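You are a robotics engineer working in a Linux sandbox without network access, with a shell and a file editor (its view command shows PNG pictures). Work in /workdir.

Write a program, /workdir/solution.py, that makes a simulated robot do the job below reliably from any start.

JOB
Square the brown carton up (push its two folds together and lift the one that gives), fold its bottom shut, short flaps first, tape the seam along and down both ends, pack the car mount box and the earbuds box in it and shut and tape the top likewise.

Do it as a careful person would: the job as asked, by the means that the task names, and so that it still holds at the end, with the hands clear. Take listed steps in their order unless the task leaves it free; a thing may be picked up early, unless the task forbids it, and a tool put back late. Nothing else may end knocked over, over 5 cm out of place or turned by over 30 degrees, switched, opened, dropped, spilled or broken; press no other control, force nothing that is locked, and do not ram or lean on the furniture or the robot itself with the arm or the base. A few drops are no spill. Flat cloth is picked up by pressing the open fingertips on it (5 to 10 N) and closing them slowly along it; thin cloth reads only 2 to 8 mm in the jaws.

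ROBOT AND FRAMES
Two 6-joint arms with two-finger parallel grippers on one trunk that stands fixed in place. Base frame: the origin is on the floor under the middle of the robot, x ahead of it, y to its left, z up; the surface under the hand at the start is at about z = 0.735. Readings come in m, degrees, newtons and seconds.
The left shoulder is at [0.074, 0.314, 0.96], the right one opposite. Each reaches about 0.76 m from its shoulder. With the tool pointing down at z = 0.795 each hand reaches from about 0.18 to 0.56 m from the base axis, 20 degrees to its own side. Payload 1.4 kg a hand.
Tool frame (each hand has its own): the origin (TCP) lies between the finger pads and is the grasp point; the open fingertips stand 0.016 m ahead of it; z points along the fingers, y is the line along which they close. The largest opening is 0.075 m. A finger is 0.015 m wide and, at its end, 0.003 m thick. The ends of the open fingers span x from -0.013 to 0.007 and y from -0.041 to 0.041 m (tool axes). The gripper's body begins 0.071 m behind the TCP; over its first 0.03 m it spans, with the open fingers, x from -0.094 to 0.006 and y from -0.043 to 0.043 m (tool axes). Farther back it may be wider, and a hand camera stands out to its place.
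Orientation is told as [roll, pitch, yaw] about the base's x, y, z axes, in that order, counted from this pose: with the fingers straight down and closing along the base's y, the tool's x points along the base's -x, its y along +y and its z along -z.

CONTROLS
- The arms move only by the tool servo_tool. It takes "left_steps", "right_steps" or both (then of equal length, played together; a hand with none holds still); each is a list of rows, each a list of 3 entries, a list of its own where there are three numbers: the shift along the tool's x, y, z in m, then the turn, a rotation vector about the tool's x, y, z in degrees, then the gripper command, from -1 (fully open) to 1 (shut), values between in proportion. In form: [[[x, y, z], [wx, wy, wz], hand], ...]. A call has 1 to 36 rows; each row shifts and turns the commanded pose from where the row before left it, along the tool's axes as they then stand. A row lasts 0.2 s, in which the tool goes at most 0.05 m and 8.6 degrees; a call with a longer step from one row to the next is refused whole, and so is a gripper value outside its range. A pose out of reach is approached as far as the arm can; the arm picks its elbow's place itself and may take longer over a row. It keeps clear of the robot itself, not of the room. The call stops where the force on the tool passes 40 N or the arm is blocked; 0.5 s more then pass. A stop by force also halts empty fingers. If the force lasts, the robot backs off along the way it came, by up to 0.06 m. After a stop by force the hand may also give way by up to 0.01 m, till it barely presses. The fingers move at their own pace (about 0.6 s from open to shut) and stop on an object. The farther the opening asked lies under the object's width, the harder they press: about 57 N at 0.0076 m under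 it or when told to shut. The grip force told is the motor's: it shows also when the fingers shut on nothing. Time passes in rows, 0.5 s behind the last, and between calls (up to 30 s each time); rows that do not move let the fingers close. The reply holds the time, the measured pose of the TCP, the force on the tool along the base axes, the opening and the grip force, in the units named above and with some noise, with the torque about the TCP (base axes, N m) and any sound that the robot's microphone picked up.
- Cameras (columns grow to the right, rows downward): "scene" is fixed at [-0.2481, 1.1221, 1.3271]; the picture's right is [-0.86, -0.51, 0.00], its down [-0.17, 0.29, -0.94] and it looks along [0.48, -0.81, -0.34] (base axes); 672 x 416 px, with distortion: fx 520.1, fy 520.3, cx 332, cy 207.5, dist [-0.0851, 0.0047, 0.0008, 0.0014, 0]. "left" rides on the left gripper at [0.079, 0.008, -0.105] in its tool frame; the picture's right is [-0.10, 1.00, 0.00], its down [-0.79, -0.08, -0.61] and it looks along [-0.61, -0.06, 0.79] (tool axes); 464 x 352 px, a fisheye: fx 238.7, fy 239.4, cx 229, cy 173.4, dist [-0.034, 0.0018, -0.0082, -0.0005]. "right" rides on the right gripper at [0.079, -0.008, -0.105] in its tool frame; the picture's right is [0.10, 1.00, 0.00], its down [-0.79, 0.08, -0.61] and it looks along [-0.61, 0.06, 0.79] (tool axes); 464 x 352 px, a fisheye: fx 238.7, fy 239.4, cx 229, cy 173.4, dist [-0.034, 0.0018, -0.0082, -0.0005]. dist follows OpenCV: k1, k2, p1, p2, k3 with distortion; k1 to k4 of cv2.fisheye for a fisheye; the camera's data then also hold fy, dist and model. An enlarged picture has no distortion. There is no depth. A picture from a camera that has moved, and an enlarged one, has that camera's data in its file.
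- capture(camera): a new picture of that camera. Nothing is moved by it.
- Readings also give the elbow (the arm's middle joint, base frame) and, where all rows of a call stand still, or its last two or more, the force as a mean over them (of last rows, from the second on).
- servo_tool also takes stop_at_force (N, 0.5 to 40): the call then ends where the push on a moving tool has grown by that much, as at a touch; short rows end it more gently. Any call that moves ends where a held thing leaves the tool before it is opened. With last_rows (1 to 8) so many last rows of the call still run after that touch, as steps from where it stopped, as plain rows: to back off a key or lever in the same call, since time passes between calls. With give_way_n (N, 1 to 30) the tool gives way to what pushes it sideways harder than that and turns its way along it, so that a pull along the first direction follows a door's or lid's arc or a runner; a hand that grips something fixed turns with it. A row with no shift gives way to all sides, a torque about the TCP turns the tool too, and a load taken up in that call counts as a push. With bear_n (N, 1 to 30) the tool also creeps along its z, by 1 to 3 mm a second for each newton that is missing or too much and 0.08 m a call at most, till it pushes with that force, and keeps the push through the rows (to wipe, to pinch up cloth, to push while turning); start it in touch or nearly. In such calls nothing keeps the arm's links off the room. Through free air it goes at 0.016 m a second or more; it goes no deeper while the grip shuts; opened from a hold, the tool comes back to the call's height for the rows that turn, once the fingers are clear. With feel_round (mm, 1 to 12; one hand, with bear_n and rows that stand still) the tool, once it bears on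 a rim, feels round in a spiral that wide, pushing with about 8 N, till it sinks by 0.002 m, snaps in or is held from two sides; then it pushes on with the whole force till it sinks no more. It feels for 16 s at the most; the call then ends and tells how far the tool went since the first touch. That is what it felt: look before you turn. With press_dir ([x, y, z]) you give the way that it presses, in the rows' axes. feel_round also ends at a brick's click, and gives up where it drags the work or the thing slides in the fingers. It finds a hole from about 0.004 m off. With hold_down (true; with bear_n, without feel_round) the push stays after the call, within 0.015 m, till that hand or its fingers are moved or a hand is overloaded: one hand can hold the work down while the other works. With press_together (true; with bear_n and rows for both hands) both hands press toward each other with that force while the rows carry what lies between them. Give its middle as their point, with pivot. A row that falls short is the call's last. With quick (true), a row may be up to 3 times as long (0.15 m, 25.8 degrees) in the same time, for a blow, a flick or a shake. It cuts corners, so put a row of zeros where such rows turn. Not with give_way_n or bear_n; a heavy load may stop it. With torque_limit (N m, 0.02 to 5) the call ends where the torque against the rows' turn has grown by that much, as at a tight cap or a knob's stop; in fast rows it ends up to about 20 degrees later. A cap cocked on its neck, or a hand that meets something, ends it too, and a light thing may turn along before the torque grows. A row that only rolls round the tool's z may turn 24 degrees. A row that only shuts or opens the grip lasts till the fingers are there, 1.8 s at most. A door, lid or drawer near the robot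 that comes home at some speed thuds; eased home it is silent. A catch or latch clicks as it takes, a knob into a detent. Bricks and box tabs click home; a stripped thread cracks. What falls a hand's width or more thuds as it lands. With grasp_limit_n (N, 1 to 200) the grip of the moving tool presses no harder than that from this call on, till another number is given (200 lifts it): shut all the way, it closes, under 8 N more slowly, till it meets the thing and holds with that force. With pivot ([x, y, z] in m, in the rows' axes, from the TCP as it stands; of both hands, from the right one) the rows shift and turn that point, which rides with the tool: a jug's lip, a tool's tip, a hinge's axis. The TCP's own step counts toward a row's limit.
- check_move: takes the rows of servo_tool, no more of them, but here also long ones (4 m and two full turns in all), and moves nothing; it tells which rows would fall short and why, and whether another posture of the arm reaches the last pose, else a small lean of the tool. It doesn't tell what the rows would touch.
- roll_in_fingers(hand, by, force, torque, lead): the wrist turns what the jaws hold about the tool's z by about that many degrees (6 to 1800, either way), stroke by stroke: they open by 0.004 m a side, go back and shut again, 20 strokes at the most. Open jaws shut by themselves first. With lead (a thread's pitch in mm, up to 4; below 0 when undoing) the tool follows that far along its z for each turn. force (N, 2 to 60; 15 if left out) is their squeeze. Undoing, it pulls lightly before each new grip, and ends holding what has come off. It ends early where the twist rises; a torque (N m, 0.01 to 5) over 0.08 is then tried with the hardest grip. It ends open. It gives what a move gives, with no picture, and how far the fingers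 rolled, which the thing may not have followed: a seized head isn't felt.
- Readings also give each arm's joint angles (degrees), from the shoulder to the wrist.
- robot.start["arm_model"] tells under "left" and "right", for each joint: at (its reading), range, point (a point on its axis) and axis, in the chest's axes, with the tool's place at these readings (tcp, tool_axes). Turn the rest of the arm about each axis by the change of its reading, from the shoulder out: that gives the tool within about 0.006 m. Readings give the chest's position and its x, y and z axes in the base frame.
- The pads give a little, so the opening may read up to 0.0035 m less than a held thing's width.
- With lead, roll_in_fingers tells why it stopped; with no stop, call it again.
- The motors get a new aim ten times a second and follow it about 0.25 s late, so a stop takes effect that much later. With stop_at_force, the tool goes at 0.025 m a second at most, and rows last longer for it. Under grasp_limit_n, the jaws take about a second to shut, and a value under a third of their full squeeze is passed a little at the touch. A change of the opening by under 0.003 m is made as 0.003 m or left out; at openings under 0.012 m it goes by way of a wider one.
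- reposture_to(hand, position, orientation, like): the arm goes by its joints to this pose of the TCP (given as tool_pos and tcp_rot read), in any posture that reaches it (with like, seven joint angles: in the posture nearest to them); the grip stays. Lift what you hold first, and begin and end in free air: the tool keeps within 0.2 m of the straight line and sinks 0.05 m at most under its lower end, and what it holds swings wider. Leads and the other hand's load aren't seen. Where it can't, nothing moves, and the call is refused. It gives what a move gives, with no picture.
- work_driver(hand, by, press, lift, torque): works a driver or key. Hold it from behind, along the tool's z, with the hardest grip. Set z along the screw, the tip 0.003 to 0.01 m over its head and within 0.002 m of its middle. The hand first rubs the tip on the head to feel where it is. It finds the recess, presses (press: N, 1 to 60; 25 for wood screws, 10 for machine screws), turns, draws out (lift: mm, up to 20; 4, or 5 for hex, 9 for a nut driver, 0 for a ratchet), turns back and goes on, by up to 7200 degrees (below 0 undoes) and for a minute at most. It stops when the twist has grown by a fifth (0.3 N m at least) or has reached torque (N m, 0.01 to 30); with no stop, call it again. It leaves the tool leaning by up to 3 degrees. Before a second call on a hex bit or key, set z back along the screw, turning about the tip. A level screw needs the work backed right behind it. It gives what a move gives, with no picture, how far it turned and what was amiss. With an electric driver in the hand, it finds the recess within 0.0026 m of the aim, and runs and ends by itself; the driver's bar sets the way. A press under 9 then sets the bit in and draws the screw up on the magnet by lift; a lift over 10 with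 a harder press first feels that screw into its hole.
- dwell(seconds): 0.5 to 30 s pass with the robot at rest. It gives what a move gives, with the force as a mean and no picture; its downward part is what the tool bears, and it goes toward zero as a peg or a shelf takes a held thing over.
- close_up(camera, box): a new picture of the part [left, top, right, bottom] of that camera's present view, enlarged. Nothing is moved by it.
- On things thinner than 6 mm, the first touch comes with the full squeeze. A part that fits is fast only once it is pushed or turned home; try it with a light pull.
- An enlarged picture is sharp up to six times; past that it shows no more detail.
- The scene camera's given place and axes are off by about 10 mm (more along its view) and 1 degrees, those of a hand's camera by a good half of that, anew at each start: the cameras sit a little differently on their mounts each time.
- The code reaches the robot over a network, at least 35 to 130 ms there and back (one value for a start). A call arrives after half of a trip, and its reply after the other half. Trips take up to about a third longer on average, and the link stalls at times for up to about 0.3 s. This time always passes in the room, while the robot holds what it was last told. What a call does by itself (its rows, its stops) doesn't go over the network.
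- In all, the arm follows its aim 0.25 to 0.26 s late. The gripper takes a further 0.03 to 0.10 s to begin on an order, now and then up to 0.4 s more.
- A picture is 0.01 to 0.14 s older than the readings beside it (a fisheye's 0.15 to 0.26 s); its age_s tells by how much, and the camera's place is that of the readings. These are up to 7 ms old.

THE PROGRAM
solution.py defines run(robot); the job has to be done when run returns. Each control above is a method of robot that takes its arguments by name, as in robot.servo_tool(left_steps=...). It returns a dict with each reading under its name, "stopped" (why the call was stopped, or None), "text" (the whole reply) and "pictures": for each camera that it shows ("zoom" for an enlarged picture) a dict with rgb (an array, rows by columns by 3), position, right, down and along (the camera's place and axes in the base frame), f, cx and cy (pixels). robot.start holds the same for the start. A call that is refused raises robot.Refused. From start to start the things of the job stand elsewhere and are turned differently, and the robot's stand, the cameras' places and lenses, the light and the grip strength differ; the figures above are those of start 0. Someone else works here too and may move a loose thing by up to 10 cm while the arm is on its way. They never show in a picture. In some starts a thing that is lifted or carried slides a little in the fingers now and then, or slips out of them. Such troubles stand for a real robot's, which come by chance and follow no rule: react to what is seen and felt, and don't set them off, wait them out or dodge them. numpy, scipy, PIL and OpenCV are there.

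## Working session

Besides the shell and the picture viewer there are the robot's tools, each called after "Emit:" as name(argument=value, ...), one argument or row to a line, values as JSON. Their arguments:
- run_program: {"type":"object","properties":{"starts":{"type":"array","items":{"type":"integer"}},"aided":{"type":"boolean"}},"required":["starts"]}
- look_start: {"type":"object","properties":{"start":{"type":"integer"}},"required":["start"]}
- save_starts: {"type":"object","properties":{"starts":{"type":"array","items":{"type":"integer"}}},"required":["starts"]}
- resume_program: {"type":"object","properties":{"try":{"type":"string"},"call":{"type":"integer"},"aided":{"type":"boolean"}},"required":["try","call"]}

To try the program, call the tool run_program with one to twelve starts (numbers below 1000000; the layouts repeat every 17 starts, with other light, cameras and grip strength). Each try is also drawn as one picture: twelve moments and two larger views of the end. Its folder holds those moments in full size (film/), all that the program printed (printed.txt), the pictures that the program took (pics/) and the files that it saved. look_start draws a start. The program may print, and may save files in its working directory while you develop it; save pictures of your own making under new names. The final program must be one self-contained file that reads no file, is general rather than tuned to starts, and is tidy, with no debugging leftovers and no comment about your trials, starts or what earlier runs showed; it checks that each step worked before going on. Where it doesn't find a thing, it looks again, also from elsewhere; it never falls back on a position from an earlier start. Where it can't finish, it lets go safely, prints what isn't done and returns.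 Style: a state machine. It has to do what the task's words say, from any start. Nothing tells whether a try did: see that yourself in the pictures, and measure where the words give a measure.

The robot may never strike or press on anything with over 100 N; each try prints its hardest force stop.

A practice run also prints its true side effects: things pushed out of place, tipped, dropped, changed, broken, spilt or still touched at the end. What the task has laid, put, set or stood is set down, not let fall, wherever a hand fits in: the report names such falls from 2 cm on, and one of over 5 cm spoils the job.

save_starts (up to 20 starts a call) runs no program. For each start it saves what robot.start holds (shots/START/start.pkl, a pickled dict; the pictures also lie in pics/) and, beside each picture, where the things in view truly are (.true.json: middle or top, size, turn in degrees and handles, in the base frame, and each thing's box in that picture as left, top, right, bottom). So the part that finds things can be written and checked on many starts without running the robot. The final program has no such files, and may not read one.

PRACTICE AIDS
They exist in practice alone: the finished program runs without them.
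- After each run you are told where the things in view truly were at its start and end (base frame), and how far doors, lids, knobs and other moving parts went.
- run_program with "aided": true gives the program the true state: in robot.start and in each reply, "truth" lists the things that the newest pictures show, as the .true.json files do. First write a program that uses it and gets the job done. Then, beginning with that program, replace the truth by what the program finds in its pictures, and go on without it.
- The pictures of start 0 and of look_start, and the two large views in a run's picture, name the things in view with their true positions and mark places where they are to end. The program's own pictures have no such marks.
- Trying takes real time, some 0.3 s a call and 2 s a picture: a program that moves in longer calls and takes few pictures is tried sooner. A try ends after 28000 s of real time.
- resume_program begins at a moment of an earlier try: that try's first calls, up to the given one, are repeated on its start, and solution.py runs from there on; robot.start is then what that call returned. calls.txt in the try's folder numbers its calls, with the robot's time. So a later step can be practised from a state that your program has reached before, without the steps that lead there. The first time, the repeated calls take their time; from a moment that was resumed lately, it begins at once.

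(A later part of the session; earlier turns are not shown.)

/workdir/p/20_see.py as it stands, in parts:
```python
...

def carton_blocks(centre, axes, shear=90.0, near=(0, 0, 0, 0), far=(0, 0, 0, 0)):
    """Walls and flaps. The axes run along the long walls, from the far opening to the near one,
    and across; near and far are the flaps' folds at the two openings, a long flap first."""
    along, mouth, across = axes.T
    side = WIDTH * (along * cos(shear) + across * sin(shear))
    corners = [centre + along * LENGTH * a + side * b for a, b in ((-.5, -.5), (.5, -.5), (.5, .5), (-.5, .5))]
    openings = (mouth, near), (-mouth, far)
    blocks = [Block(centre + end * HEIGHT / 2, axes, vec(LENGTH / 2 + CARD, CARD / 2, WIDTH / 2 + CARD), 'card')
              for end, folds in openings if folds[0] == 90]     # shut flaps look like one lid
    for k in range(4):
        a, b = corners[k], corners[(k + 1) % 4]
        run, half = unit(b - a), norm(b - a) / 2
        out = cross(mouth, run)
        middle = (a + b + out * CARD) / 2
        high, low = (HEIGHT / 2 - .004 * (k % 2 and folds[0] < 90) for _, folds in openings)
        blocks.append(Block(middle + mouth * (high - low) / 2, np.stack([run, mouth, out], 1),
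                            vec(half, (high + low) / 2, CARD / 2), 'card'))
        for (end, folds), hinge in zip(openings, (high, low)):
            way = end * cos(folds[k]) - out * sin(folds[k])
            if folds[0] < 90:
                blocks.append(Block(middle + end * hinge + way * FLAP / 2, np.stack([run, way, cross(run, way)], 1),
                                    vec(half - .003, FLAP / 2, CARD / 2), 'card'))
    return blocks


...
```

```bash
cd /workdir && for s in 1 2 8 0 5 7 14 16 4; do echo "## $s"; awk '/== square/{f=1} /== fold_long|== end/{if(f)exit} f' runs/082_start$s/log.txt | grep -v "spot\|^==" | sed 's/ top \[[^]]*\]//; s/(0, 0, 0, 0)//; s/[0-9.]*s TRUE/T/' | cut -c1-150 | head -6; done
```

```text
## 1
  see #76 q=0.84 (0.449 -0.066 yaw -85 sh 68 ly ) T [ 0.462 -0.06   0.814] yaw -85 wall 67 {}
  see #84 q=0.84 (0.445 -0.034 yaw -86 sh 93 ly ) T [ 0.459 -0.028  0.82 ] yaw -85 wall 92 {}
  see #95 q=0.75 (0.428 -0.032 yaw -89 sh 96 UP ) T [ 0.442 -0.027  0.867] yaw -89 wall 80 {'ft': 1}
  see #104 q=0.41 (0.431 -0.088 yaw -52 sh 95 UP (0, 30, 0, 30)) T [ 0.434 -0.046  0.867] yaw -50 wall 53 {'kb': -2, 'fb': -10, 'lb': 11, 'rb': 2, 'rt
  see #107 q=0.47 (0.427 -0.070 yaw -51 sh 107 UP ) T [ 0.434 -0.046  0.867] yaw -50 wall 53 {'kb': -2, 'fb': -10, 'lb': 11, 'rb': 2, 'rt': -1}
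  see #110 q=0.42 (0.429 -0.083 yaw -52 sh 99 UP (0, 30, 0, 30)) T [ 0.434 -0.046  0.867] yaw -50 wall 53 {'kb': -2, 'fb': -10, 'lb': 11, 'rb': 2, 'rt
## 2
  see #80 q=0.86 (0.437 -0.006 yaw -90 sh 68 ly ) T [ 0.445 -0.01   0.814] yaw -91 wall 67 {}
  see #88 q=0.86 (0.438 0.028 yaw -91 sh 92 ly ) T [0.446 0.022 0.82 ] yaw -91 wall 92 {}
  see #99 q=0.80 (0.435 0.024 yaw -92 sh 98 UP ) T [0.444 0.017 0.867] yaw -92 wall 79 {'ft': 2}
HEARD 205.5 thud
  see #108 q=0.59 (0.408 0.024 yaw -57 sh 108 UP ) T [0.416 0.015 0.867] yaw -57 wall 69 {'kb': -3, 'kt': 1, 'fb': -22, 'lb': 17, 'rb': 2, 'rt': -1}
TROUBLE t=206 call 108 the short flaps do not go down
## 8
  see #89 q=0.85 (0.446 -0.055 yaw -89 sh 69 ly ) T [ 0.449 -0.048  0.814] yaw -88 wall 68 {'lt': 1}
  see #97 q=0.77 (0.446 -0.023 yaw -88 sh 91 ly ) T [ 0.448 -0.017  0.82 ] yaw -88 wall 92 {'lt': 1}
  see #108 q=0.79 (0.422 -0.028 yaw -88 sh 101 UP ) T [ 0.424 -0.019  0.867] yaw -87 wall 80 {'kb': 1, 'ft': 2, 'lt': 1}
  see #117 q=0.53 (0.403 -0.090 yaw -50 sh 96 UP (0, 30, 0, 30)) T [ 0.395 -0.05   0.867] yaw -49 wall 57 {'kb': -1, 'fb': -23, 'lb': 16, 'lt': 1, 'rb
  see #120 q=0.56 (0.396 -0.073 yaw -51 sh 107 UP ) T [ 0.395 -0.05   0.867] yaw -49 wall 57 {'kb': -1, 'fb': -23, 'lb': 16, 'lt': 1, 'rb': 2, 'rt': -
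TROUBLE t=231 call 120 the short flaps do not go down
## 0
  see #53 q=0.85 (0.446 -0.030 yaw -89 sh 71 ly ) T [ 0.437 -0.021  0.815] yaw -90 wall 69 {}
  see #61 q=0.84 (0.444 -0.000 yaw -90 sh 91 ly ) T [0.436 0.006 0.82 ] yaw -90 wall 92 {}
  see #72 q=0.81 (0.441 0.002 yaw -87 sh 94 UP ) T [0.434 0.009 0.867] yaw -86 wall 84 {'ft': 2}
  see #81 q=0.81 (0.445 0.003 yaw -87 sh 93 UP (0, 97, 0, 97)) T [0.436 0.008 0.867] yaw -86 wall 88 {'kb': -2, 'kt': 2, 'fb': -1, 'lb': 102, 'rb': 10
## 5
  see #81 q=0.87 (0.448 -0.082 yaw -89 sh 67 ly ) T [ 0.457 -0.081  0.814] yaw -89 wall 67 {'fb': 1}
  see #89 q=0.81 (0.446 -0.052 yaw -89 sh 92 ly ) T [ 0.456 -0.05   0.82 ] yaw -89 wall 92 {'fb': 1}
  see #100 q=0.86 (0.432 -0.043 yaw -88 sh 98 UP ) T [ 0.441 -0.042  0.867] yaw -87 wall 83 {'kb': 1, 'ft': 2}
  see #109 q=0.75 (0.437 -0.045 yaw -88 sh 92 UP (0, 97, 0, 97)) T [ 0.446 -0.043  0.867] yaw -89 wall 87 {'kb': -1, 'kt': 2, 'fb': -1, 'ft': 2, 'lb':
## 7
  see #60 q=0.88 (0.454 -0.022 yaw -90 sh 69 ly ) T [ 0.462 -0.02   0.814] yaw -90 wall 68 {}
  see #68 q=0.86 (0.454 0.012 yaw -90 sh 91 ly ) T [0.462 0.011 0.82 ] yaw -91 wall 92 {}
  see #79 q=0.85 (0.425 0.013 yaw -89 sh 99 UP ) T [0.434 0.011 0.867] yaw -89 wall 81 {'kb': 1, 'ft': 1}
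  see #88 q=0.82 (0.433 0.010 yaw -91 sh 92 UP (0, 97, 0, 97)) T [0.441 0.009 0.867] yaw -91 wall 87 {'kb': -2, 'kt': 2, 'fb': -1, 'ft': 1, 'lb': 103,
## 14
  see #88 q=0.78 (0.427 -0.076 yaw -90 sh 67 ly ) T [ 0.417 -0.072  0.814] yaw -90 wall 67 {}
  see #96 q=0.89 (0.424 -0.043 yaw -91 sh 91 ly ) T [ 0.417 -0.039  0.82 ] yaw -90 wall 92 {}
  see #107 q=0.83 (0.428 -0.034 yaw -89 sh 97 UP ) T [ 0.423 -0.031  0.867] yaw -88 wall 82 {'ft': 1}
  see #116 q=0.78 (0.435 -0.037 yaw -89 sh 92 UP (0, 97, 0, 97)) T [ 0.427 -0.034  0.867] yaw -89 wall 88 {'kb': -2, 'kt': 1, 'fb': -2, 'ft': 2, 'lb':
## 16
  see #172 q=0.83 (0.452 -0.076 yaw -95 sh 70 ly ) T [ 0.448 -0.072  0.814] yaw -95 wall 69 {'fb': 1, 'ft': 1}
  see #180 q=0.80 (0.454 -0.044 yaw -95 sh 91 ly ) T [ 0.451 -0.041  0.82 ] yaw -95 wall 92 {'fb': 1, 'ft': 1}
  see #191 q=0.59 (0.429 -0.031 yaw -91 sh 91 UP ) T [ 0.42  -0.029  0.867] yaw -87 wall 84 {'kb': 1, 'fb': 1, 'ft': 2}
  see #200 q=0.79 (0.428 -0.033 yaw -88 sh 91 UP (0, 97, 0, 97)) T [ 0.424 -0.03   0.867] yaw -88 wall 88 {'kb': -1, 'kt': 2, 'fb': -1, 'lb': 101, 'rb
## 4
  see #114 q=0.00 (0.415 -0.064 yaw -89 sh 80 ly ) T [ 0.43  -0.137  0.748] yaw -89 wall 2 {}
  see #117 q=0.00 (0.415 -0.064 yaw -89 sh 80 ly ) T [ 0.43  -0.137  0.748] yaw -89 wall 2 {}
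  see #120 q=0.00 (0.415 -0.064 yaw -89 sh 80 ly ) T [ 0.43  -0.137  0.748] yaw -89 wall 2 {}
  see #123 q=0.00 (0.415 -0.064 yaw -89 sh 80 ly ) T [ 0.43  -0.137  0.748] yaw -89 wall 2 {}
TROUBLE t=198 call 123 the carton is not seen as it should stand
ease_creases: the carton is not seen as it should stand
```

```bash
cd /workdir && cat > tr.sh <<'E'
#!/bin/bash
# tr.sh RUN FROM TO : trace lines and log lines between calls
awk -v a=$2 -v b=$3 '{n=substr($1,2)+0} n>=a&&n<=b' runs/$1/trace.txt | sed 's/ rpy \[[^]]*\]//; s/\.\]/]/g; s/\. / /g; s/  */ /g; s/ t=[0-9]*//; s/\[ /[/g; s/ \]/]/g; s/0\././g' | cut -c1-130
awk -v a=$2 -v b=$3 '/see #/{n=substr($2,2)+0; if(n>=a&&n<=b)print}' runs/$1/log.txt | sed 's/ top \[[^]]*\]//; s/(0, 0, 0, 0)//; s/[0-9.]*s TRUE/T/' | cut -c1-140
E
chmod +x tr.sh; ./tr.sh 082_start10 81 94 | grep -v "look:"; grep -A1 STOPPED runs/082_start10/log.txt | cut -c1-300; echo; ./tr.sh 082_start13 69 92 | grep -v "look:";  grep STOPPED runs/082_start13/log.txt | cut -c1-300
```

```text
#83 square:1184 l n=9 p [.422 .061 .821] err [-1 -3 0] rot [0 0 -0] F [-0 0 1] o .000 L5/0
#83 square:1184 r n=9 p [.422 -.346 .819] err [-2 0 -2] rot [-0 1 0] F [1 -0 0] o .000 L1/1
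#84 square:1185 l n=3 p [.422 .062 .757] err [-1 -1 -2] rot [-0 0 0] F [-0 0 1] o .000 L5/0
#84 square:1185 r n=3 p [.423 -.345 .757] err [-1 1 -2] rot [-0 0 0] F [0 -0 1] o .000 L6/1
#85 square:1186 l n=4 p [.419 .067 .74] err [-4 3 1] rot [1 1 0] F [-1 2 8] o .000 L21/1
#85 square:1186 r n=4 p [.422 -.348 .739] err [-2 -1 0] rot [-1 0 0] F [-1 -0 7] o .000 L18/1
#86 square:1188 r n=6 p [.423 -.309 .745] err [1 4 3] rot [1 -0 0] F [4 -4 -1] o .000 L11/1
#87 square:1194 l n=3 p [.418 .063 .743] err [-1 -4 2] rot [0 -0 0] F [3 4 -0] o .000 L23/5
#87 square:1194 r n=3 p [.421 -.306 .763] err [1 2 3] rot [1 -1 -0] F [2 -8 -0] o .000 L32/5
#88 square:1194 l n=3 p [.418 .063 .743] err [-1 -4 2] rot [0 -0 0] F [-1 8 -0] o .000 L35/7
#88 square:1194 r n=3 p [.42 -.303 .782] err [-0 3 3] rot [1 -0 -0] F [-0 -9 -1] o .000 L41/7
#89 square:1194 l n=3 p [.418 .063 .743] err [-1 -4 3] rot [-0 -0 -0] F [-0 8 -1] o .000 L46/9
#89 square:1194 r n=3 p [.424 -.299 .803] err [3 5 4] rot [1 -1 0] F [-3 -10 1] o .000 L49/9
#90 square:1194 l n=1 p [.418 .062 .743] err [-1 -5 3] rot [-0 -0 -0] F [2 10 -1] o .000 L57/11
#90 square:1194 r n=1 p [.425 -.297 .809] err [4 6 6] rot [1 -1 0] F [0 -13 0] o .000 L58/11
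#91 square:1194 l n=1 p [.418 .061 .743] err [-1 -6 3] rot [-0 -0 -0] F [-5 15 -2] o .000 L68/13
#91 square:1194 r n=1 p [.426 -.296 .814] err [5 7 7] rot [2 -1 -0] F [5 -16 0] o .000 L67/14
#92 square:1194 l n=1 p [.418 .061 .744] err [-1 -6 3] rot [-0 -0 -0] F [-0 15 -3] o .000 L78/15
#92 square:1194 r n=1 p [.424 -.294 .819] err [4 8 8] rot [2 -1 -0] F [-2 -16 1] o .000 L75/15
#93 square:1194 l n=1 p [.418 .061 .744] err [-1 -6 4] rot [-0 -0 -0] F [-2 18 -2] o .000 L87/17
#93 square:1194 r n=1 p [.424 -.292 .823] err [3 9 9] rot [2 -1 -0] F [3 -20 2] o .000 L83/17
#94 square:1194 l n=1 p [.418 .065 .742] err [-1 -2 1] rot [1 -0 -0] F [1 1 -1] o .000 L0/0
#94 square:1194 r n=1 p [.428 -.284 .833] err [7 17 15] rot [3 -2 1] F [-3 -0 0] o .000 L0/0
  see #82 q=0.94 (0.424 -0.141 yaw -90 sh 2 ly ) T [ 0.432 -0.141  0.747] yaw -90 wall 2 {}
STOPPED 140.9 stopped in row 1 (right hand): the force on the tool passed its limit at 40 N (the readings are from after the stop); the commanded pose is now the measured one
TROUBLE t=141 call 94 stopped in row 1 (right hand): the force on the tool passed its limit at 40 N (the readings are from after the stop); the commanded pose is now the measured one

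#71 square:1184 l n=9 p [.443 .057 .82] err [0 -2 -1] rot [-0 -0 -0] F [-6 2 1] o .000 L3/0
#71 square:1184 r n=9 p [.446 -.352 .82] err [-2 -1 -1] rot [-0 0 0] F [-7 3 1] o .000 L2/1
#72 square:1185 l n=3 p [.441 .058 .76] err [-1 -1 1] rot [-0 0 0] F [0 0 1] o .000 L8/1
#72 square:1185 r n=3 p [.446 -.353 .756] err [-2 -1 -3] rot [-0 0 -0] F [1 -1 1] o .000 L5/1
#73 square:1186 l n=4 p [.437 .063 .736] err [-5 5 -3] rot [1 1 0] F [-5 0 4] o .000 L18/1
#73 square:1186 r n=4 p [.445 -.354 .743] err [-3 -2 4] rot [-0 1 -0] F [-0 0 8] o .000 L22/1
#74 square:1188 r n=6 p [.444 -.311 .749] err [-1 8 3] rot [1 0 0] F [2 -1 -2] o .000 L10/1
#75 square:1194 l n=2 p [.436 .059 .739] err [-1 -4 2] rot [0 -0 -0] F [5 4 -1] o .000 L24/5
#75 square:1194 r n=2 p [.441 -.308 .76] err [-1 3 4] rot [1 0 -0] F [4 -8 -1] o .000 L32/5
#76 square:1194 l n=3 p [.436 .059 .738] err [-1 -4 2] rot [0 -0 -0] F [1 7 -0] o .000 L36/7
#76 square:1194 r n=3 p [.442 -.305 .777] err [-1 4 2] rot [1 -0 -0] F [-0 -9 -2] o .000 L43/7
#77 square:1194 l n=3 p [.436 .059 .739] err [-1 -4 2] rot [0 -0 -0] F [-1 9 -1] o .000 L47/9
#77 square:1194 r n=3 p [.445 -.301 .8] err [2 5 5] rot [1 -1 -0] F [2 -10 -1] o .000 L50/9
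#78 square:1194 l n=1 p [.436 .059 .739] err [-1 -5 3] rot [-0 -0 -0] F [0 11 -2] o .000 L59/11
#78 square:1194 r n=1 p [.444 -.299 .803] err [2 7 4] rot [2 -0 -0] F [2 -14 -1] o .000 L60/11
#79 square:1194 l n=1 p [.436 .058 .739] err [-1 -5 3] rot [-0 -1 -0] F [-1 12 -2] o .000 L70/13
#79 square:1194 r n=1 p [.444 -.298 .809] err [1 8 6] rot [2 -0 -0] F [5 -16 -0] o .000 L69/13
#80 square:1194 l n=1 p [.437 .058 .739] err [-1 -5 3] rot [-0 -1 -0] F [-2 15 -2] o .000 L80/15
#80 square:1194 r n=1 p [.444 -.295 .813] err [1 10 6] rot [2 -0 -0] F [2 -19 2] o .000 L77/15
#81 square:1194 l n=1 p [.437 .057 .739] err [-1 -6 3] rot [-0 -1 -0] F [-0 18 -2] o .000 L90/17
#81 square:1194 r n=1 p [.443 -.293 .817] err [1 11 7] rot [2 -0 -0] F [-2 -19 1] o .000 L86/17
#82 square:1194 l n=1 p [.436 .057 .739] err [-1 -6 3] rot [-0 -1 -0] F [-1 19 -2] o .000 L100/20
#82 square:1194 r n=1 p [.443 -.291 .821] err [1 12 7] rot [3 -0 -0] F [-2 -21 3] o .000 L95/19
#83 square:1194 l n=1 p [.436 .056 .739] err [-1 -7 3] rot [-0 -1 -1] F [-3 21 -2] o .000 L110/22
#83 square:1194 r n=1 p [.443 -.289 .824] err [0 13 6] rot [3 0 -0] F [0 -24 2] o .000 L104/21
#84 square:1207 l n=15 p [.438 .097 .738] err [2 41 -1] rot [4 4 4] F [4 0 0] o .000 L0/0
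#84 square:1207 r n=15 p [.506 -.236 .861] err [67 -128 4] rot [-25 -14 -8] F [-0 -2 2] o .000 L0/0
#85 clear_hands:1570 l n=1 p [.439 .094 .744] err [1 -3 5] rot [-2 -0 -0] F [-1 -0 2] o .012 L12/2
#86 clear_hands:1572 l n=6 p [.438 .096 .863] err [0 -1 5] rot [-1 -0 0] F [0 0 -3] o .012 L10/0
#87 clear_hands:1570 r n=1 p [.5 -.225 .85] err [-5 7 -11] rot [3 2 0] F [-1 1 2] o .012 L6/2
#88 clear_hands:1572 r n=6 p [.504 -.229 .964] err [-2 4 -6] rot [3 1 -0] F [-7 -1 -4] o .012 L8/2
#89 clear_hands:1579 l n=8 p [.323 .3 .966] err [-2 -1 -1] rot [-0 -1 0] F [-1 -0 -1] o .075 L5/1
#89 clear_hands:1579 r n=8 p [.339 -.3 .964] err [-1 2 -10] rot [3 2 -0] F [4 1 1] o .075 L13/3
  see #70 q=0.95 (0.445 -0.147 yaw -89 sh 2 ly ) T [ 0.455 -0.146  0.747] yaw -89 wall 2 {}
  see #92 q=0.00 (0.445 -0.147 yaw -89 sh 2 ly ) T [ 0.496 -0.086  0.768] yaw -82 wall 18 {}
STOPPED 123.4 stopped in row 15 (right hand): the arm was blocked; the commanded pose is now the measured one
```

```bash
cd /workdir && ./tr.sh 082_start4 101 111 | grep -v "look:"; echo; ./tr.sh 082_start12 78 104 | grep -v "look:" | grep "see\|square" | tail -22
```

```text
#103 square:1184 l n=9 p [.421 .062 .821] err [-0 2 0] rot [-0 0 -0] F [-3 1 1] o .000 L6/0
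#103 square:1184 r n=9 p [.426 -.35 .82] err [-0 -1 -1] rot [-0 0 0] F [-6 2 0] o .000 L1/1
#104 square:1185 l n=3 p [.419 .062 .759] err [-2 2 0] rot [-0 0 0] F [0 1 2] o .000 L7/1
#104 square:1185 r n=3 p [.426 -.351 .757] err [-0 -1 -2] rot [-0 0 -0] F [0 -0 1] o .000 L6/1
#105 square:1186 l n=4 p [.415 .067 .739] err [-6 6 -0] rot [1 1 0] F [1 2 7] o .000 L20/1
#105 square:1186 r n=4 p [.425 -.353 .738] err [-1 -3 -1] rot [-0 0 -0] F [2 -0 7] o .000 L16/1
#106 square:1188 r n=6 p [.422 -.31 .745] err [-2 8 4] rot [1 0 0] F [4 -2 -1] o .000 L9/1
#107 square:1194 l n=3 p [.413 .051 .743] err [-1 -16 4] rot [-3 -1 -1] F [4 0 -1] o .000 L13/1
#107 square:1194 r n=3 p [.414 -.281 .769] err [-6 28 11] rot [6 2 -0] F [3 -2 -3] o .000 L7/0
#108 square:1207 l n=17 p [.411 .05 .74] err [-2 -0 -4] rot [0 1 -0] F [2 -0 3] o .000 L16/2
#108 square:1207 r n=17 p [.412 -.106 .854] err [-4 7 -2] rot [1 0 1] F [-1 -1 1] o .000 L5/1
#110 square:1210 r n=7 p [.416 -.228 .865] err [-1 0 -1] rot [-0 -0 -0] F [-4 1 -0] o .000 L1/0
#111 square:1211 l n=6 p [.414 .131 .886] err [2 0 3] rot [-0 -0 -0] F [-3 -2 -1] o .000 L6/1
#111 square:1211 r n=6 p [.416 -.24 .971] err [-1 -1 0] rot [-0 -0 0] F [-3 1 -3] o .000 L9/1
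  see #102 q=0.91 (0.424 -0.145 yaw -89 sh 2 ly ) T [ 0.43  -0.15   0.747] yaw -90 wall 2 {}

#82 square:1186 r n=4 p [.436 -.341 .74] err [-2 -1 1] rot [-0 0 0] F [2 -1 5] o .000 L19/1
#83 square:1188 r n=6 p [.435 -.303 .746] err [-0 3 4] rot [1 0 0] F [2 -3 0] o .000 L12/1
#84 square:1194 l n=3 p [.429 .071 .743] err [-1 -4 3] rot [0 0 0] F [2 4 0] o .000 L25/5
#84 square:1194 r n=3 p [.435 -.3 .762] err [-1 2 2] rot [1 -0 -0] F [3 -7 -2] o .000 L33/5
#85 square:1194 l n=3 p [.429 .07 .743] err [-0 -4 3] rot [-0 0 0] F [0 7 -1] o .000 L36/7
#85 square:1194 r n=3 p [.436 -.298 .783] err [1 4 3] rot [1 -0 -0] F [3 -8 -2] o .000 L42/7
#86 square:1194 l n=3 p [.43 .07 .744] err [0 -5 3] rot [-0 0 0] F [4 6 -3] o .000 L47/9
#86 square:1194 r n=3 p [.439 -.294 .803] err [3 5 4] rot [1 -0 -0] F [-0 -10 -0] o .000 L51/9
#87 square:1194 l n=1 p [.429 .069 .744] err [-0 -5 3] rot [-0 0 -0] F [2 10 -2] o .000 L59/11
#87 square:1194 r n=1 p [.44 -.292 .809] err [4 6 5] rot [2 -1 -0] F [2 -13 1] o .000 L60/11
#88 square:1194 l n=1 p [.429 .069 .744] err [-0 -6 3] rot [-0 0 -0] F [-4 14 -0] o .000 L70/14
#88 square:1194 r n=1 p [.44 -.29 .815] err [5 8 8] rot [2 -1 -0] F [5 -15 1] o .000 L69/13
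#89 square:1194 l n=1 p [.429 .067 .745] err [-0 -8 4] rot [-1 -0 -0] F [2 15 -4] o .000 L78/15
#89 square:1194 r n=1 p [.44 -.272 .829] err [5 24 18] rot [5 -0 -1] F [2 -14 6] o .000 L61/12
#90 square:1207 l n=16 p [.429 .073 .742] err [-1 6 -3] rot [1 1 1] F [-0 3 6] o .000 L14/0
#90 square:1207 r n=16 p [.437 -.083 .876] err [5 14 19] rot [4 -2 -0] F [-1 -1 7] o .000 L29/4
#92 square:1210 r n=7 p [.442 -.208 .883] err [8 5 17] rot [3 -2 -1] F [-1 -1 7] o .000 L21/4
#93 square:1211 l n=6 p [.431 .145 .889] err [3 -1 4] rot [-0 -1 -0] F [-0 -1 -3] o .000 L9/1
#93 square:1211 r n=6 p [.432 -.219 .976] err [-2 3 5] rot [1 -0 0] F [-5 1 -2] o .000 L4/0
  see #79 q=0.96 (0.435 -0.135 yaw -89 sh 2 ly ) T [ 0.447 -0.134  0.747] yaw -90 wall 2 {}
  see #96 q=0.82 (0.381 -0.112 yaw -59 sh 60 ly ) T [ 0.389 -0.113  0.811] yaw -60 wall 62 {'fb': 1}
  see #104 q=0.89 (0.361 -0.082 yaw -59 sh 92 ly ) T [ 0.37 -0.08  0.82] yaw -60 wall 92 {'kb': -1, 'fb': 1, 'lb': 1}
```

```bash
cd /workdir && for s in 0 1 2 5 7 8 14 16; do echo "# $s n=$(grep -c 'square:1194 r' runs/082_start$s/trace.txt)"; (grep 'square:1194' runs/082_start$s/trace.txt | tail -4 | grep -v "XX" | sed -n '2,4p'; grep 'square:1207 r' runs/082_start$s/trace.txt) | sed 's/ rpy \[[^]]*\]//; s/ rot \[[^]]*\]//; s/\.\]/]/g; s/\. / /g; s/  */ /g; s/ t=[0-9]*//; s/\[ /[/g; s/ \]/]/g; s/0\././g; s/square://; s/ o .000//; s/ n=[0-9]*//' | cut -d' ' -f3- | tr '\n' '|'; echo; done
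```

```text
# 0 n=5
r p [.437 -.241 .813] err [3 15 11] F [2 -12 2] L48/9|l p [.437 .105 .743] err [1 -6 3] F [3 14 -0] L63/12|r p [.437 -.235 .822] err [2 20 16] F [-4 -13 4] L52/10|r p [.44 -.038 .877] err [4 21 21] F [-2 -1 4] L26/4|
# 1 n=4
r p [.459 -.288 .799] err [-1 7 4] F [0 -11 -1] L52/9|l p [.431 .07 .739] err [1 -4 3] F [-3 8 -2] L58/11|r p [.459 -.28 .806] err [0 15 7] F [2 -10 -0] L56/10|r p [.444 -.074 .875] err [-0 19 18] F [-1 1 6] L30/4|
# 2 n=5
r p [.43 -.223 .808] err [1 10 6] F [1 -12 0] L52/10|l p [.437 .129 .744] err [5 -8 4] F [-4 11 -0] L56/11|r p [.429 -.212 .816] err [-1 20 9] F [1 -12 1] L52/10|r p [.438 -.015 .877] err [3 20 20] F [-3 -1 4] L24/4|
# 5 n=9
r p [.441 -.298 .822] err [-1 12 6] F [2 -22 3] L97/20|l p [.424 .05 .742] err [1 -6 4] F [-4 21 -2] L113/23|r p [.441 -.295 .828] err [-1 14 8] F [0 -24 4] L105/21|r p [.441 -.111 .853] err [8 3 -4] F [2 -1 1] L14/4|
# 7 n=4
r p [.449 -.245 .801] err [-0 7 4] F [2 -10 0] L48/8|l p [.444 .114 .741] err [-1 -5 3] F [-5 10 -0] L50/10|r p [.448 -.235 .808] err [-1 16 8] F [-0 -10 1] L49/8|r p [.45 -.029 .876] err [4 21 19] F [-2 -0 4] L25/4|
# 8 n=5
r p [.445 -.268 .807] err [-1 12 6] F [4 -12 0] L54/10|l p [.436 .082 .742] err [-0 -6 3] F [-1 13 -2] L65/12|r p [.444 -.257 .817] err [-1 23 12] F [2 -13 3] L53/10|r p [.443 -.062 .875] err [2 20 19] F [-0 0 6] L29/5|
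# 14 n=4
r p [.417 -.302 .803] err [2 7 4] F [-1 -10 -1] L47/9|l p [.419 .057 .742] err [-0 -4 2] F [0 11 -1] L57/11|r p [.415 -.292 .811] err [0 16 8] F [2 -12 1] L47/9|r p [.418 -.084 .875] err [1 22 18] F [-1 1 6] L28/5|
# 16 n=10
r p [.449 -.283 .829] err [9 11 8] F [3 -26 4] L105/21|l p [.439 .061 .744] err [-1 -8 4] F [-2 25 2] L115/23|r p [.45 -.281 .832] err [9 12 7] F [0 -27 6] L113/23|r p [.451 -.104 .846] err [11 -2 -10] F [1 -0 2] L16/5|
```

```bash
cd /workdir && wc -l p/*.py && cat p/00_base.py p/10_arm.py
```

```text
   77 p/00_base.py
  271 p/10_arm.py
  291 p/20_see.py
  166 p/30_eyes.py
   49 p/35_carton.py
  784 p/40_job.py
   90 p/dev.py
 1728 total
"""Squares a flat carton up, tapes its bottom, packs two boxes in it and tapes its top."""
import itertools
from collections import Counter, namedtuple

import cv2
import numpy as np
from scipy import ndimage, optimize
from scipy.spatial.transform import Rotation


# ---------------------------------------------------------------- geometry (m, degrees)

def vec(*values):
    return np.array(values, float)


X, Y, UP, ZERO = vec(1, 0, 0), vec(0, 1, 0), vec(0, 0, 1), vec(0, 0, 0)
TOOL_DOWN = np.diag([-1.0, 1.0, -1.0])


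def sin(angle):
    return np.sin(np.radians(angle))


def cos(angle):
    return np.cos(np.radians(angle))


def atan2(y, x):
    return np.degrees(np.arctan2(y, x))


def wrap(angle, period=360):
    return (angle + period / 2) % period - period / 2


def norm(v):
    return float(np.linalg.norm(v))


def unit(v):
    return np.asarray(v, float) / norm(v)


def cross(a, b):
    return vec(a[1] * b[2] - a[2] * b[1], a[2] * b[0] - a[0] * b[2], a[0] * b[1] - a[1] * b[0])


def level(v):
    return v * vec(1, 1, 0)


def heading(angle):
    return vec(cos(angle), sin(angle), 0)


def turn(rotvec):
    return cv2.Rodrigues(np.radians(np.asarray(rotvec, float)))[0]


def rotvec(R):
    return np.degrees(Rotation.from_matrix(R).as_rotvec())


def rpy(roll, pitch, yaw):
    return turn(UP * yaw) @ turn(Y * pitch) @ turn(X * roll) @ TOOL_DOWN


def angles(R):
    return Rotation.from_matrix(R @ TOOL_DOWN).as_euler('xyz', degrees=True)


def frame(z, x=None, y=None):
    """Axes with the given z, and x or y as near as can be to the one given."""
    z = unit(z)
    x = unit(x - z * (x @ z)) if y is None else unit(cross(y, z))
    return np.stack([x, cross(z, x), z], 1)


# ---------------------------------------------------------------- the arms

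JOINT_LOW, JOINT_HIGH = vec(-148, -88, 24, -88, 2, -118), vec(173, 118, 175, 88, 178, 118)
STIFFNESS = vec(80, 80, 80, 10, 10, 10)          # N m / rad
DEAD_BAND = vec(.25, .55, .6, .55, .53, .4)     # degrees of command that friction swallows
LOAD_FRICTION = 0.05                             # and this share of the load's deflection
DROOP = vec(0, .28, .05, -.1, 0, 0)
TIP, WRIST = vec(0, 0, .016), vec(-.044, 0, -.1663)
OPEN, SHUT = -1.0, 1.0
HAND = vec((-.094, -.068, -.06), (-.094, .068, -.06), (.006, -.043, -.07), (.006, .043, -.07),
           (.103, -.022, -.1), (.103, .022, -.1), (.103, 0, -.132), (-.075, 0, -.2), (-.013, 0, -.2))

# A place for the point `at` of the tool, which pushes on the world with `push` when it is there.
Goal = namedtuple('Goal', 'p R grip push at', defaults=(None, ZERO, TIP))


def raised(goal, height):
    return goal._replace(p=goal.p + UP * height, push=ZERO)


def backed(goal, distance):
    """The goal drawn back along the fingers."""
    return goal._replace(p=goal.p - goal.R[:, 2] * distance, push=ZERO)


def in_turn(*stages):
    """Each arm's route through stages that hold a goal for each arm."""
    return {arm: [stage[arm] for stage in stages] for arm in stages[0]}


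class Trouble(Exception):
    """A step did not come out as it should."""


def gap(width):
    """The gripper command for an opening."""
    return float(np.clip(1 - 2 * width / .075, OPEN, SHUT))


class Arm:
    """One soft arm. It plans in true joint angles and adds what load, push and friction take."""

    def __init__(self, name, reply):
        self.name = name
        self.side = 1.0 if name == 'left' else -1.0
        self.shoulder = vec(.06, .3 * self.side, .96)
        self.offset = np.zeros(6)       # true joint angles less those read
        self.shift = ZERO               # the shoulder's true place less the one told
        self.wall = -np.inf             # its y
        self.trim = np.zeros(6)
        self.lag = np.zeros(6)
        self.weight, self.weight_at = 0.0, ZERO
        self.grip = OPEN
        self.read(reply)
        self.resync()

    def chain(self, q):
        """The TCP's pose, and a point on each joint's axis and that axis."""
        links = ((-self.side * UP, 0, vec(.02, 0, 0)), (Y, 0, vec(0, 0, .264)),
                 (Y, -90, vec(.245, 0, .06)), (Y, -90, vec(0, 0, -.074)),
                 (self.side * X, -90, ZERO), (self.side * UP, 0, WRIST))
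        p, R, points, axes = self.shoulder + self.shift, np.eye(3), [], []
        for angle, (axis, zero, link) in zip(q, links):
            points.append(p)
            axes.append(R @ axis)
            R = R @ turn(axis * (angle + zero))
            p = p + R @ link
        return p, R @ TOOL_DOWN, np.array(points), np.array(axes)

    def fk(self, q):
        return self.chain(q)[:2]

    def ik(self, p, R):
        """Joint angles for a pose of the TCP, and the degrees left to the nearest limit."""
        wrist = p + R @ WRIST - self.shoulder - self.shift
        azimuth = atan2(wrist[1], wrist[0])
        local = turn(-UP * azimuth) @ R
        pitch = atan2(-local[0, 2], -local[2, 2])
        roll = np.degrees(np.arcsin(np.clip(local[1, 2], -1, 1)))
        rest = (turn(Y * pitch) @ turn(X * roll)).T @ local @ TOOL_DOWN
        out, up = np.hypot(*wrist[:2]) - .02 + .074 * sin(pitch), wrist[2] + .074 * cos(pitch)
        upper, fore = .264, np.hypot(.245, .06)
        stretch = (out ** 2 + up ** 2 - upper ** 2 - fore ** 2) / (2 * upper * fore)
        bend = np.degrees(np.arccos(np.clip(stretch, -1, 1)))
        q2 = atan2(out, up) - atan2(fore * sin(bend), upper + fore * cos(bend))
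        q3 = bend + atan2(.06, .245)
        q = vec(-self.side * azimuth, q2, q3, wrap(pitch + 180 - q2 - q3), 90 + self.side * roll,
                self.side * atan2(rest[1, 0], rest[0, 0]))
        elbow = bend - 12 if stretch < 1 else -12 - 100 * (stretch - 1)
        return q, min((q - JOINT_LOW).min(), (JOINT_HIGH - q).min(), elbow)

    def joints(self, goal):
        q, margin = self.ik(goal.p - goal.R @ goal.at, goal.R)
        if margin < -14:
            raise Trouble(f'the {self.name} hand does not reach {goal.p.round(2)}')
        return q

    def ease(self, *goals):
        """Degrees left to the joints' limits at the worst of the goals; less near the robot's stand
        and near the wall on its right."""
        margins = []
        for goal in goals:
            p = goal.p - goal.R @ goal.at
            x, _, z = np.maximum(p + HAND @ goal.R.T - (.15, 0, .87), 0).T
            to_wall = (p + goal.R @ WRIST)[1] - .09 - self.wall
            margins += [self.ik(p, goal.R)[1], np.hypot(x, z).min() * 600 - 10, to_wall * 600]
        return min(margins)

    def posture(self, q, grip=None):
        return Goal(*self.fk(np.array(q, float)), grip, at=ZERO)

    def pointing(self, p, grip=SHUT, push=ZERO, at=TIP):
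        """A goal for a fingertip, with the hand leaning as it comes naturally so far from the shoulder."""
        x, y, _ = p - self.shoulder
        return Goal(p, rpy(0, -np.clip((np.hypot(x, y) - .26) * 135, 10, 43 + 100 * np.clip(p[2] - .75, 0, .07)), atan2(y, x)), grip, push, at)

    def against(self, rim, out, force=0, depth=.025):
        """A goal for the shut fingers to push on a wall from outside, `depth` below this point of its rim."""
        x, y, z = rim - self.shoulder
        R = rpy(0, -max(20, 25 + (np.hypot(x, y) - .5) * 210 + z * 100), atan2(y, x))
        overhang = depth * max(0, out @ R[:, 2] / -R[2, 2])
        return Goal(rim + out * (.004 + overhang) - UP * depth, R, SHUT, -out * force)

    def deflection(self, q, force, at):
        """Degrees by which each joint's command must lead for the point `at` to exert a force."""
        p, R, points, axes = self.chain(q)
        return np.degrees(np.cross(axes, p + R @ at - points) @ force / STIFFNESS)

    def told_joints(self, p, R):
        """The joint readings that go with a pose as the robot tells it."""
        return self.ik(p + self.shift, R)[0]

    def calibrate(self, offset, shift):
        self.q = self.q + offset - self.offset
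        self.offset, self.shift = offset, shift

    def read(self, reply):
        self.read_pose = np.array(reply[self.name + '_tool_pos']), rpy(*reply[self.name + '_tcp_rot'])
        self.read_joints = self.told_joints(*self.read_pose)
        self.opening = reply[self.name + '_opening']
        self.force = np.array(reply[self.name + '_wrist_force'])

    def pose(self, at=TIP):
        """Where the point `at` of the tool has got to, and the tool's axes."""
        p, R = self.fk(self.read_joints + self.offset)
        return p + R @ at, R

    def resync(self):
        """After a stop the robot's commanded pose is the measured one."""
        self.command = self.read_pose
        self.q = self.read_joints + self.offset
        self.lead = np.zeros(6)

    def row(self, q, lead, grip):
        """The servo row to the joint angles q, with `lead` more for a push."""
        self.lag = np.clip(self.lag + (q + lead - self.q - self.lead) / .4, -1, 1)
        self.q, self.lead, self.grip = q, lead, grip
        bent = lead + self.deflection(q, UP * self.weight, self.weight_at)
        aim = q - self.offset - DROOP + self.trim + bent
        band = DEAD_BAND + LOAD_FRICTION * abs(bent)
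        band[1] += .9 * max(0, sin(q[1]))
        aim += self.lag * band
        p, R = self.fk(np.clip(aim, JOINT_LOW + 1.5, JOINT_HIGH - 1.5))
        p0, R0 = self.command
        shift, spin = R0.T @ (p - self.shift - p0), rotvec(R0.T @ R)
        share = 1 / max(1, norm(shift) / .049, norm(spin) / 8.4)
        self.command = p0 + R0 @ shift * share, R0 @ turn(spin * share)
        return [(shift * share).tolist(), (spin * share).tolist(), float(grip)]

    def leg(self, q0, goal, shares, by_joints):
        """Joint angles along a straight line to the goal, in space or in the joints."""
        if by_joints:
            q1 = self.joints(goal)
            return [q0 + (q1 - q0) * s for s in shares]
        p, R = self.fk(q0)
        p, spin = p + R @ goal.at, rotvec(R.T @ goal.R)
        return [self.joints(goal._replace(p=p + (goal.p - p) * s, R=R @ turn(spin * s)))
                for s in shares]

    def duration(self, q0, lead0, goal, by_joints, speed):
        """Rows that a leg takes at a speed in m/s."""
        poses = [self.fk(q) for q in self.leg(q0, goal, np.linspace(0, 1, 5), by_joints)]
        far = sum(norm(b[0] + b[1] @ goal.at - a[0] - a[1] @ goal.at) for a, b in zip(poses, poses[1:]))
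        tcp = sum(norm(b[0] - a[0]) for a, b in zip(poses, poses[1:]))
        spin = sum(norm(rotvec(a[1].T @ b[1])) for a, b in zip(poses, poses[1:]))
        lead = self.deflection(self.joints(goal), goal.push, goal.at)
        return int(np.ceil(max(1, far / speed / .2, tcp / .04, spin / min(7.5, 3 + speed * 40),
                               abs(lead - lead0).max() / 3.5)))


class Body:
    """Both arms, moved together through lists of goals."""

    def __init__(self, robot):
        self.robot = robot
        self.left, self.right = self.arms = Arm('left', robot.start), Arm('right', robot.start)
        self.time, self.sounds = 0.0, ''

    def note(self, reply):
        self.time = reply.get('time_s', self.time)
        self.sounds += str(reply.get('heard', ''))
        for arm in self.arms:
            if arm.name + '_tool_pos' in reply:
                arm.read(reply)
        return reply

    def play(self, plans, **options):
        """Runs each arm's list of (joints, lead, grip) points."""
        for first in range(0, len(next(iter(plans.values()))), 36):
            rows = {arm.name + '_steps': [arm.row(*point) for point in plan[first:first + 36]]
                    for arm, plan in plans.items()}
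            reply = self.note(self.robot.servo_tool(**rows, **options))
            short = [arm for arm in plans if reply['stopped'] or f'\n{arm.name} hand' in '\n' + reply['text']]
            for arm in short:
                arm.resync()
            if short:
                raise Trouble(reply['stopped'] or 'a pose was out of reach')

    def anchor(self, arm):
        """In free air: makes the robot's commanded pose the one that is on record here."""
        p, R = arm.command
        q = arm.told_joints(p, R)
        self.note(self.robot.reposture_to(hand=arm.name, position=p.tolist(), orientation=angles(R).tolist(),
                                          like=np.insert(q, 2, 0).tolist()))

    def move(self, routes, speed=.15, by_joints=False, **options):
        """routes: for each arm a goal or a list of them; the arms pass their goals in step."""
        routes = {arm: [route] if isinstance(route, Goal) else route for arm, route in routes.items()}
        plans = {arm: [(arm.q, arm.lead, arm.grip)] for arm in routes}
        for k in range(max(map(len, routes.values()))):
            goals = {arm: route[min(k, len(route) - 1)] for arm, route in routes.items()}
            count = max(arm.duration(*plans[arm][-1][:2], goal, by_joints, speed)
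                        for arm, goal in goals.items())
            shares = np.arange(1, count + 1) / count
            for arm, goal in goals.items():
                q0, lead0, grip = plans[arm][-1]
                path = arm.leg(q0, goal, shares, by_joints)
                lead = arm.deflection(path[-1], goal.push, goal.at)
                grip = grip if goal.grip is None else goal.grip
                plans[arm] += [(q, lead0 + (lead - lead0) * s, grip) for q, s in zip(path, shares)]
        self.play({arm: plan[1:] for arm, plan in plans.items()}, **options)

    def fly(self, routes):
        self.move(routes, .25, by_joints=True)

    def insist(self, stages, speed, most=.035):
        """Goes through stages of goals, and at each pushes on, level, by what the hands fall short."""
        extra = {arm: ZERO for arm in stages[0]}
        for goals in stages:
            for _ in range(3):
                self.move({arm: goal._replace(p=goal.p + extra[arm]) for arm, goal in goals.items()}, speed)
                misses = {arm: level(goal.p - arm.pose(goal.at)[0]) for arm, goal in goals.items()}
                misses = {arm: miss * (miss @ goals[arm].push >= 0) for arm, miss in misses.items()}
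                extra = {arm: np.clip(extra[arm] + .8 * miss, -most, most) for arm, miss in misses.items()}
                if max(map(norm, misses.values())) < .006:
                    break

    def settle(self, *arms):
        """In free air: takes out what is left between the planned and the reached angles."""
        for arm in arms:
            error = arm.q - arm.read_joints - arm.offset
            arm.trim = np.clip(arm.trim + .7 * error, -4, 4)
        self.play({arm: [(arm.q, arm.lead, arm.grip)] for arm in arms})

    def grip(self, arm, grip, rows=4, **options):
        self.play({arm: [(arm.q, arm.lead, grip)] * rows}, **options)

    def wait(self, seconds):
        self.note(self.robot.dwell(seconds=seconds))
```

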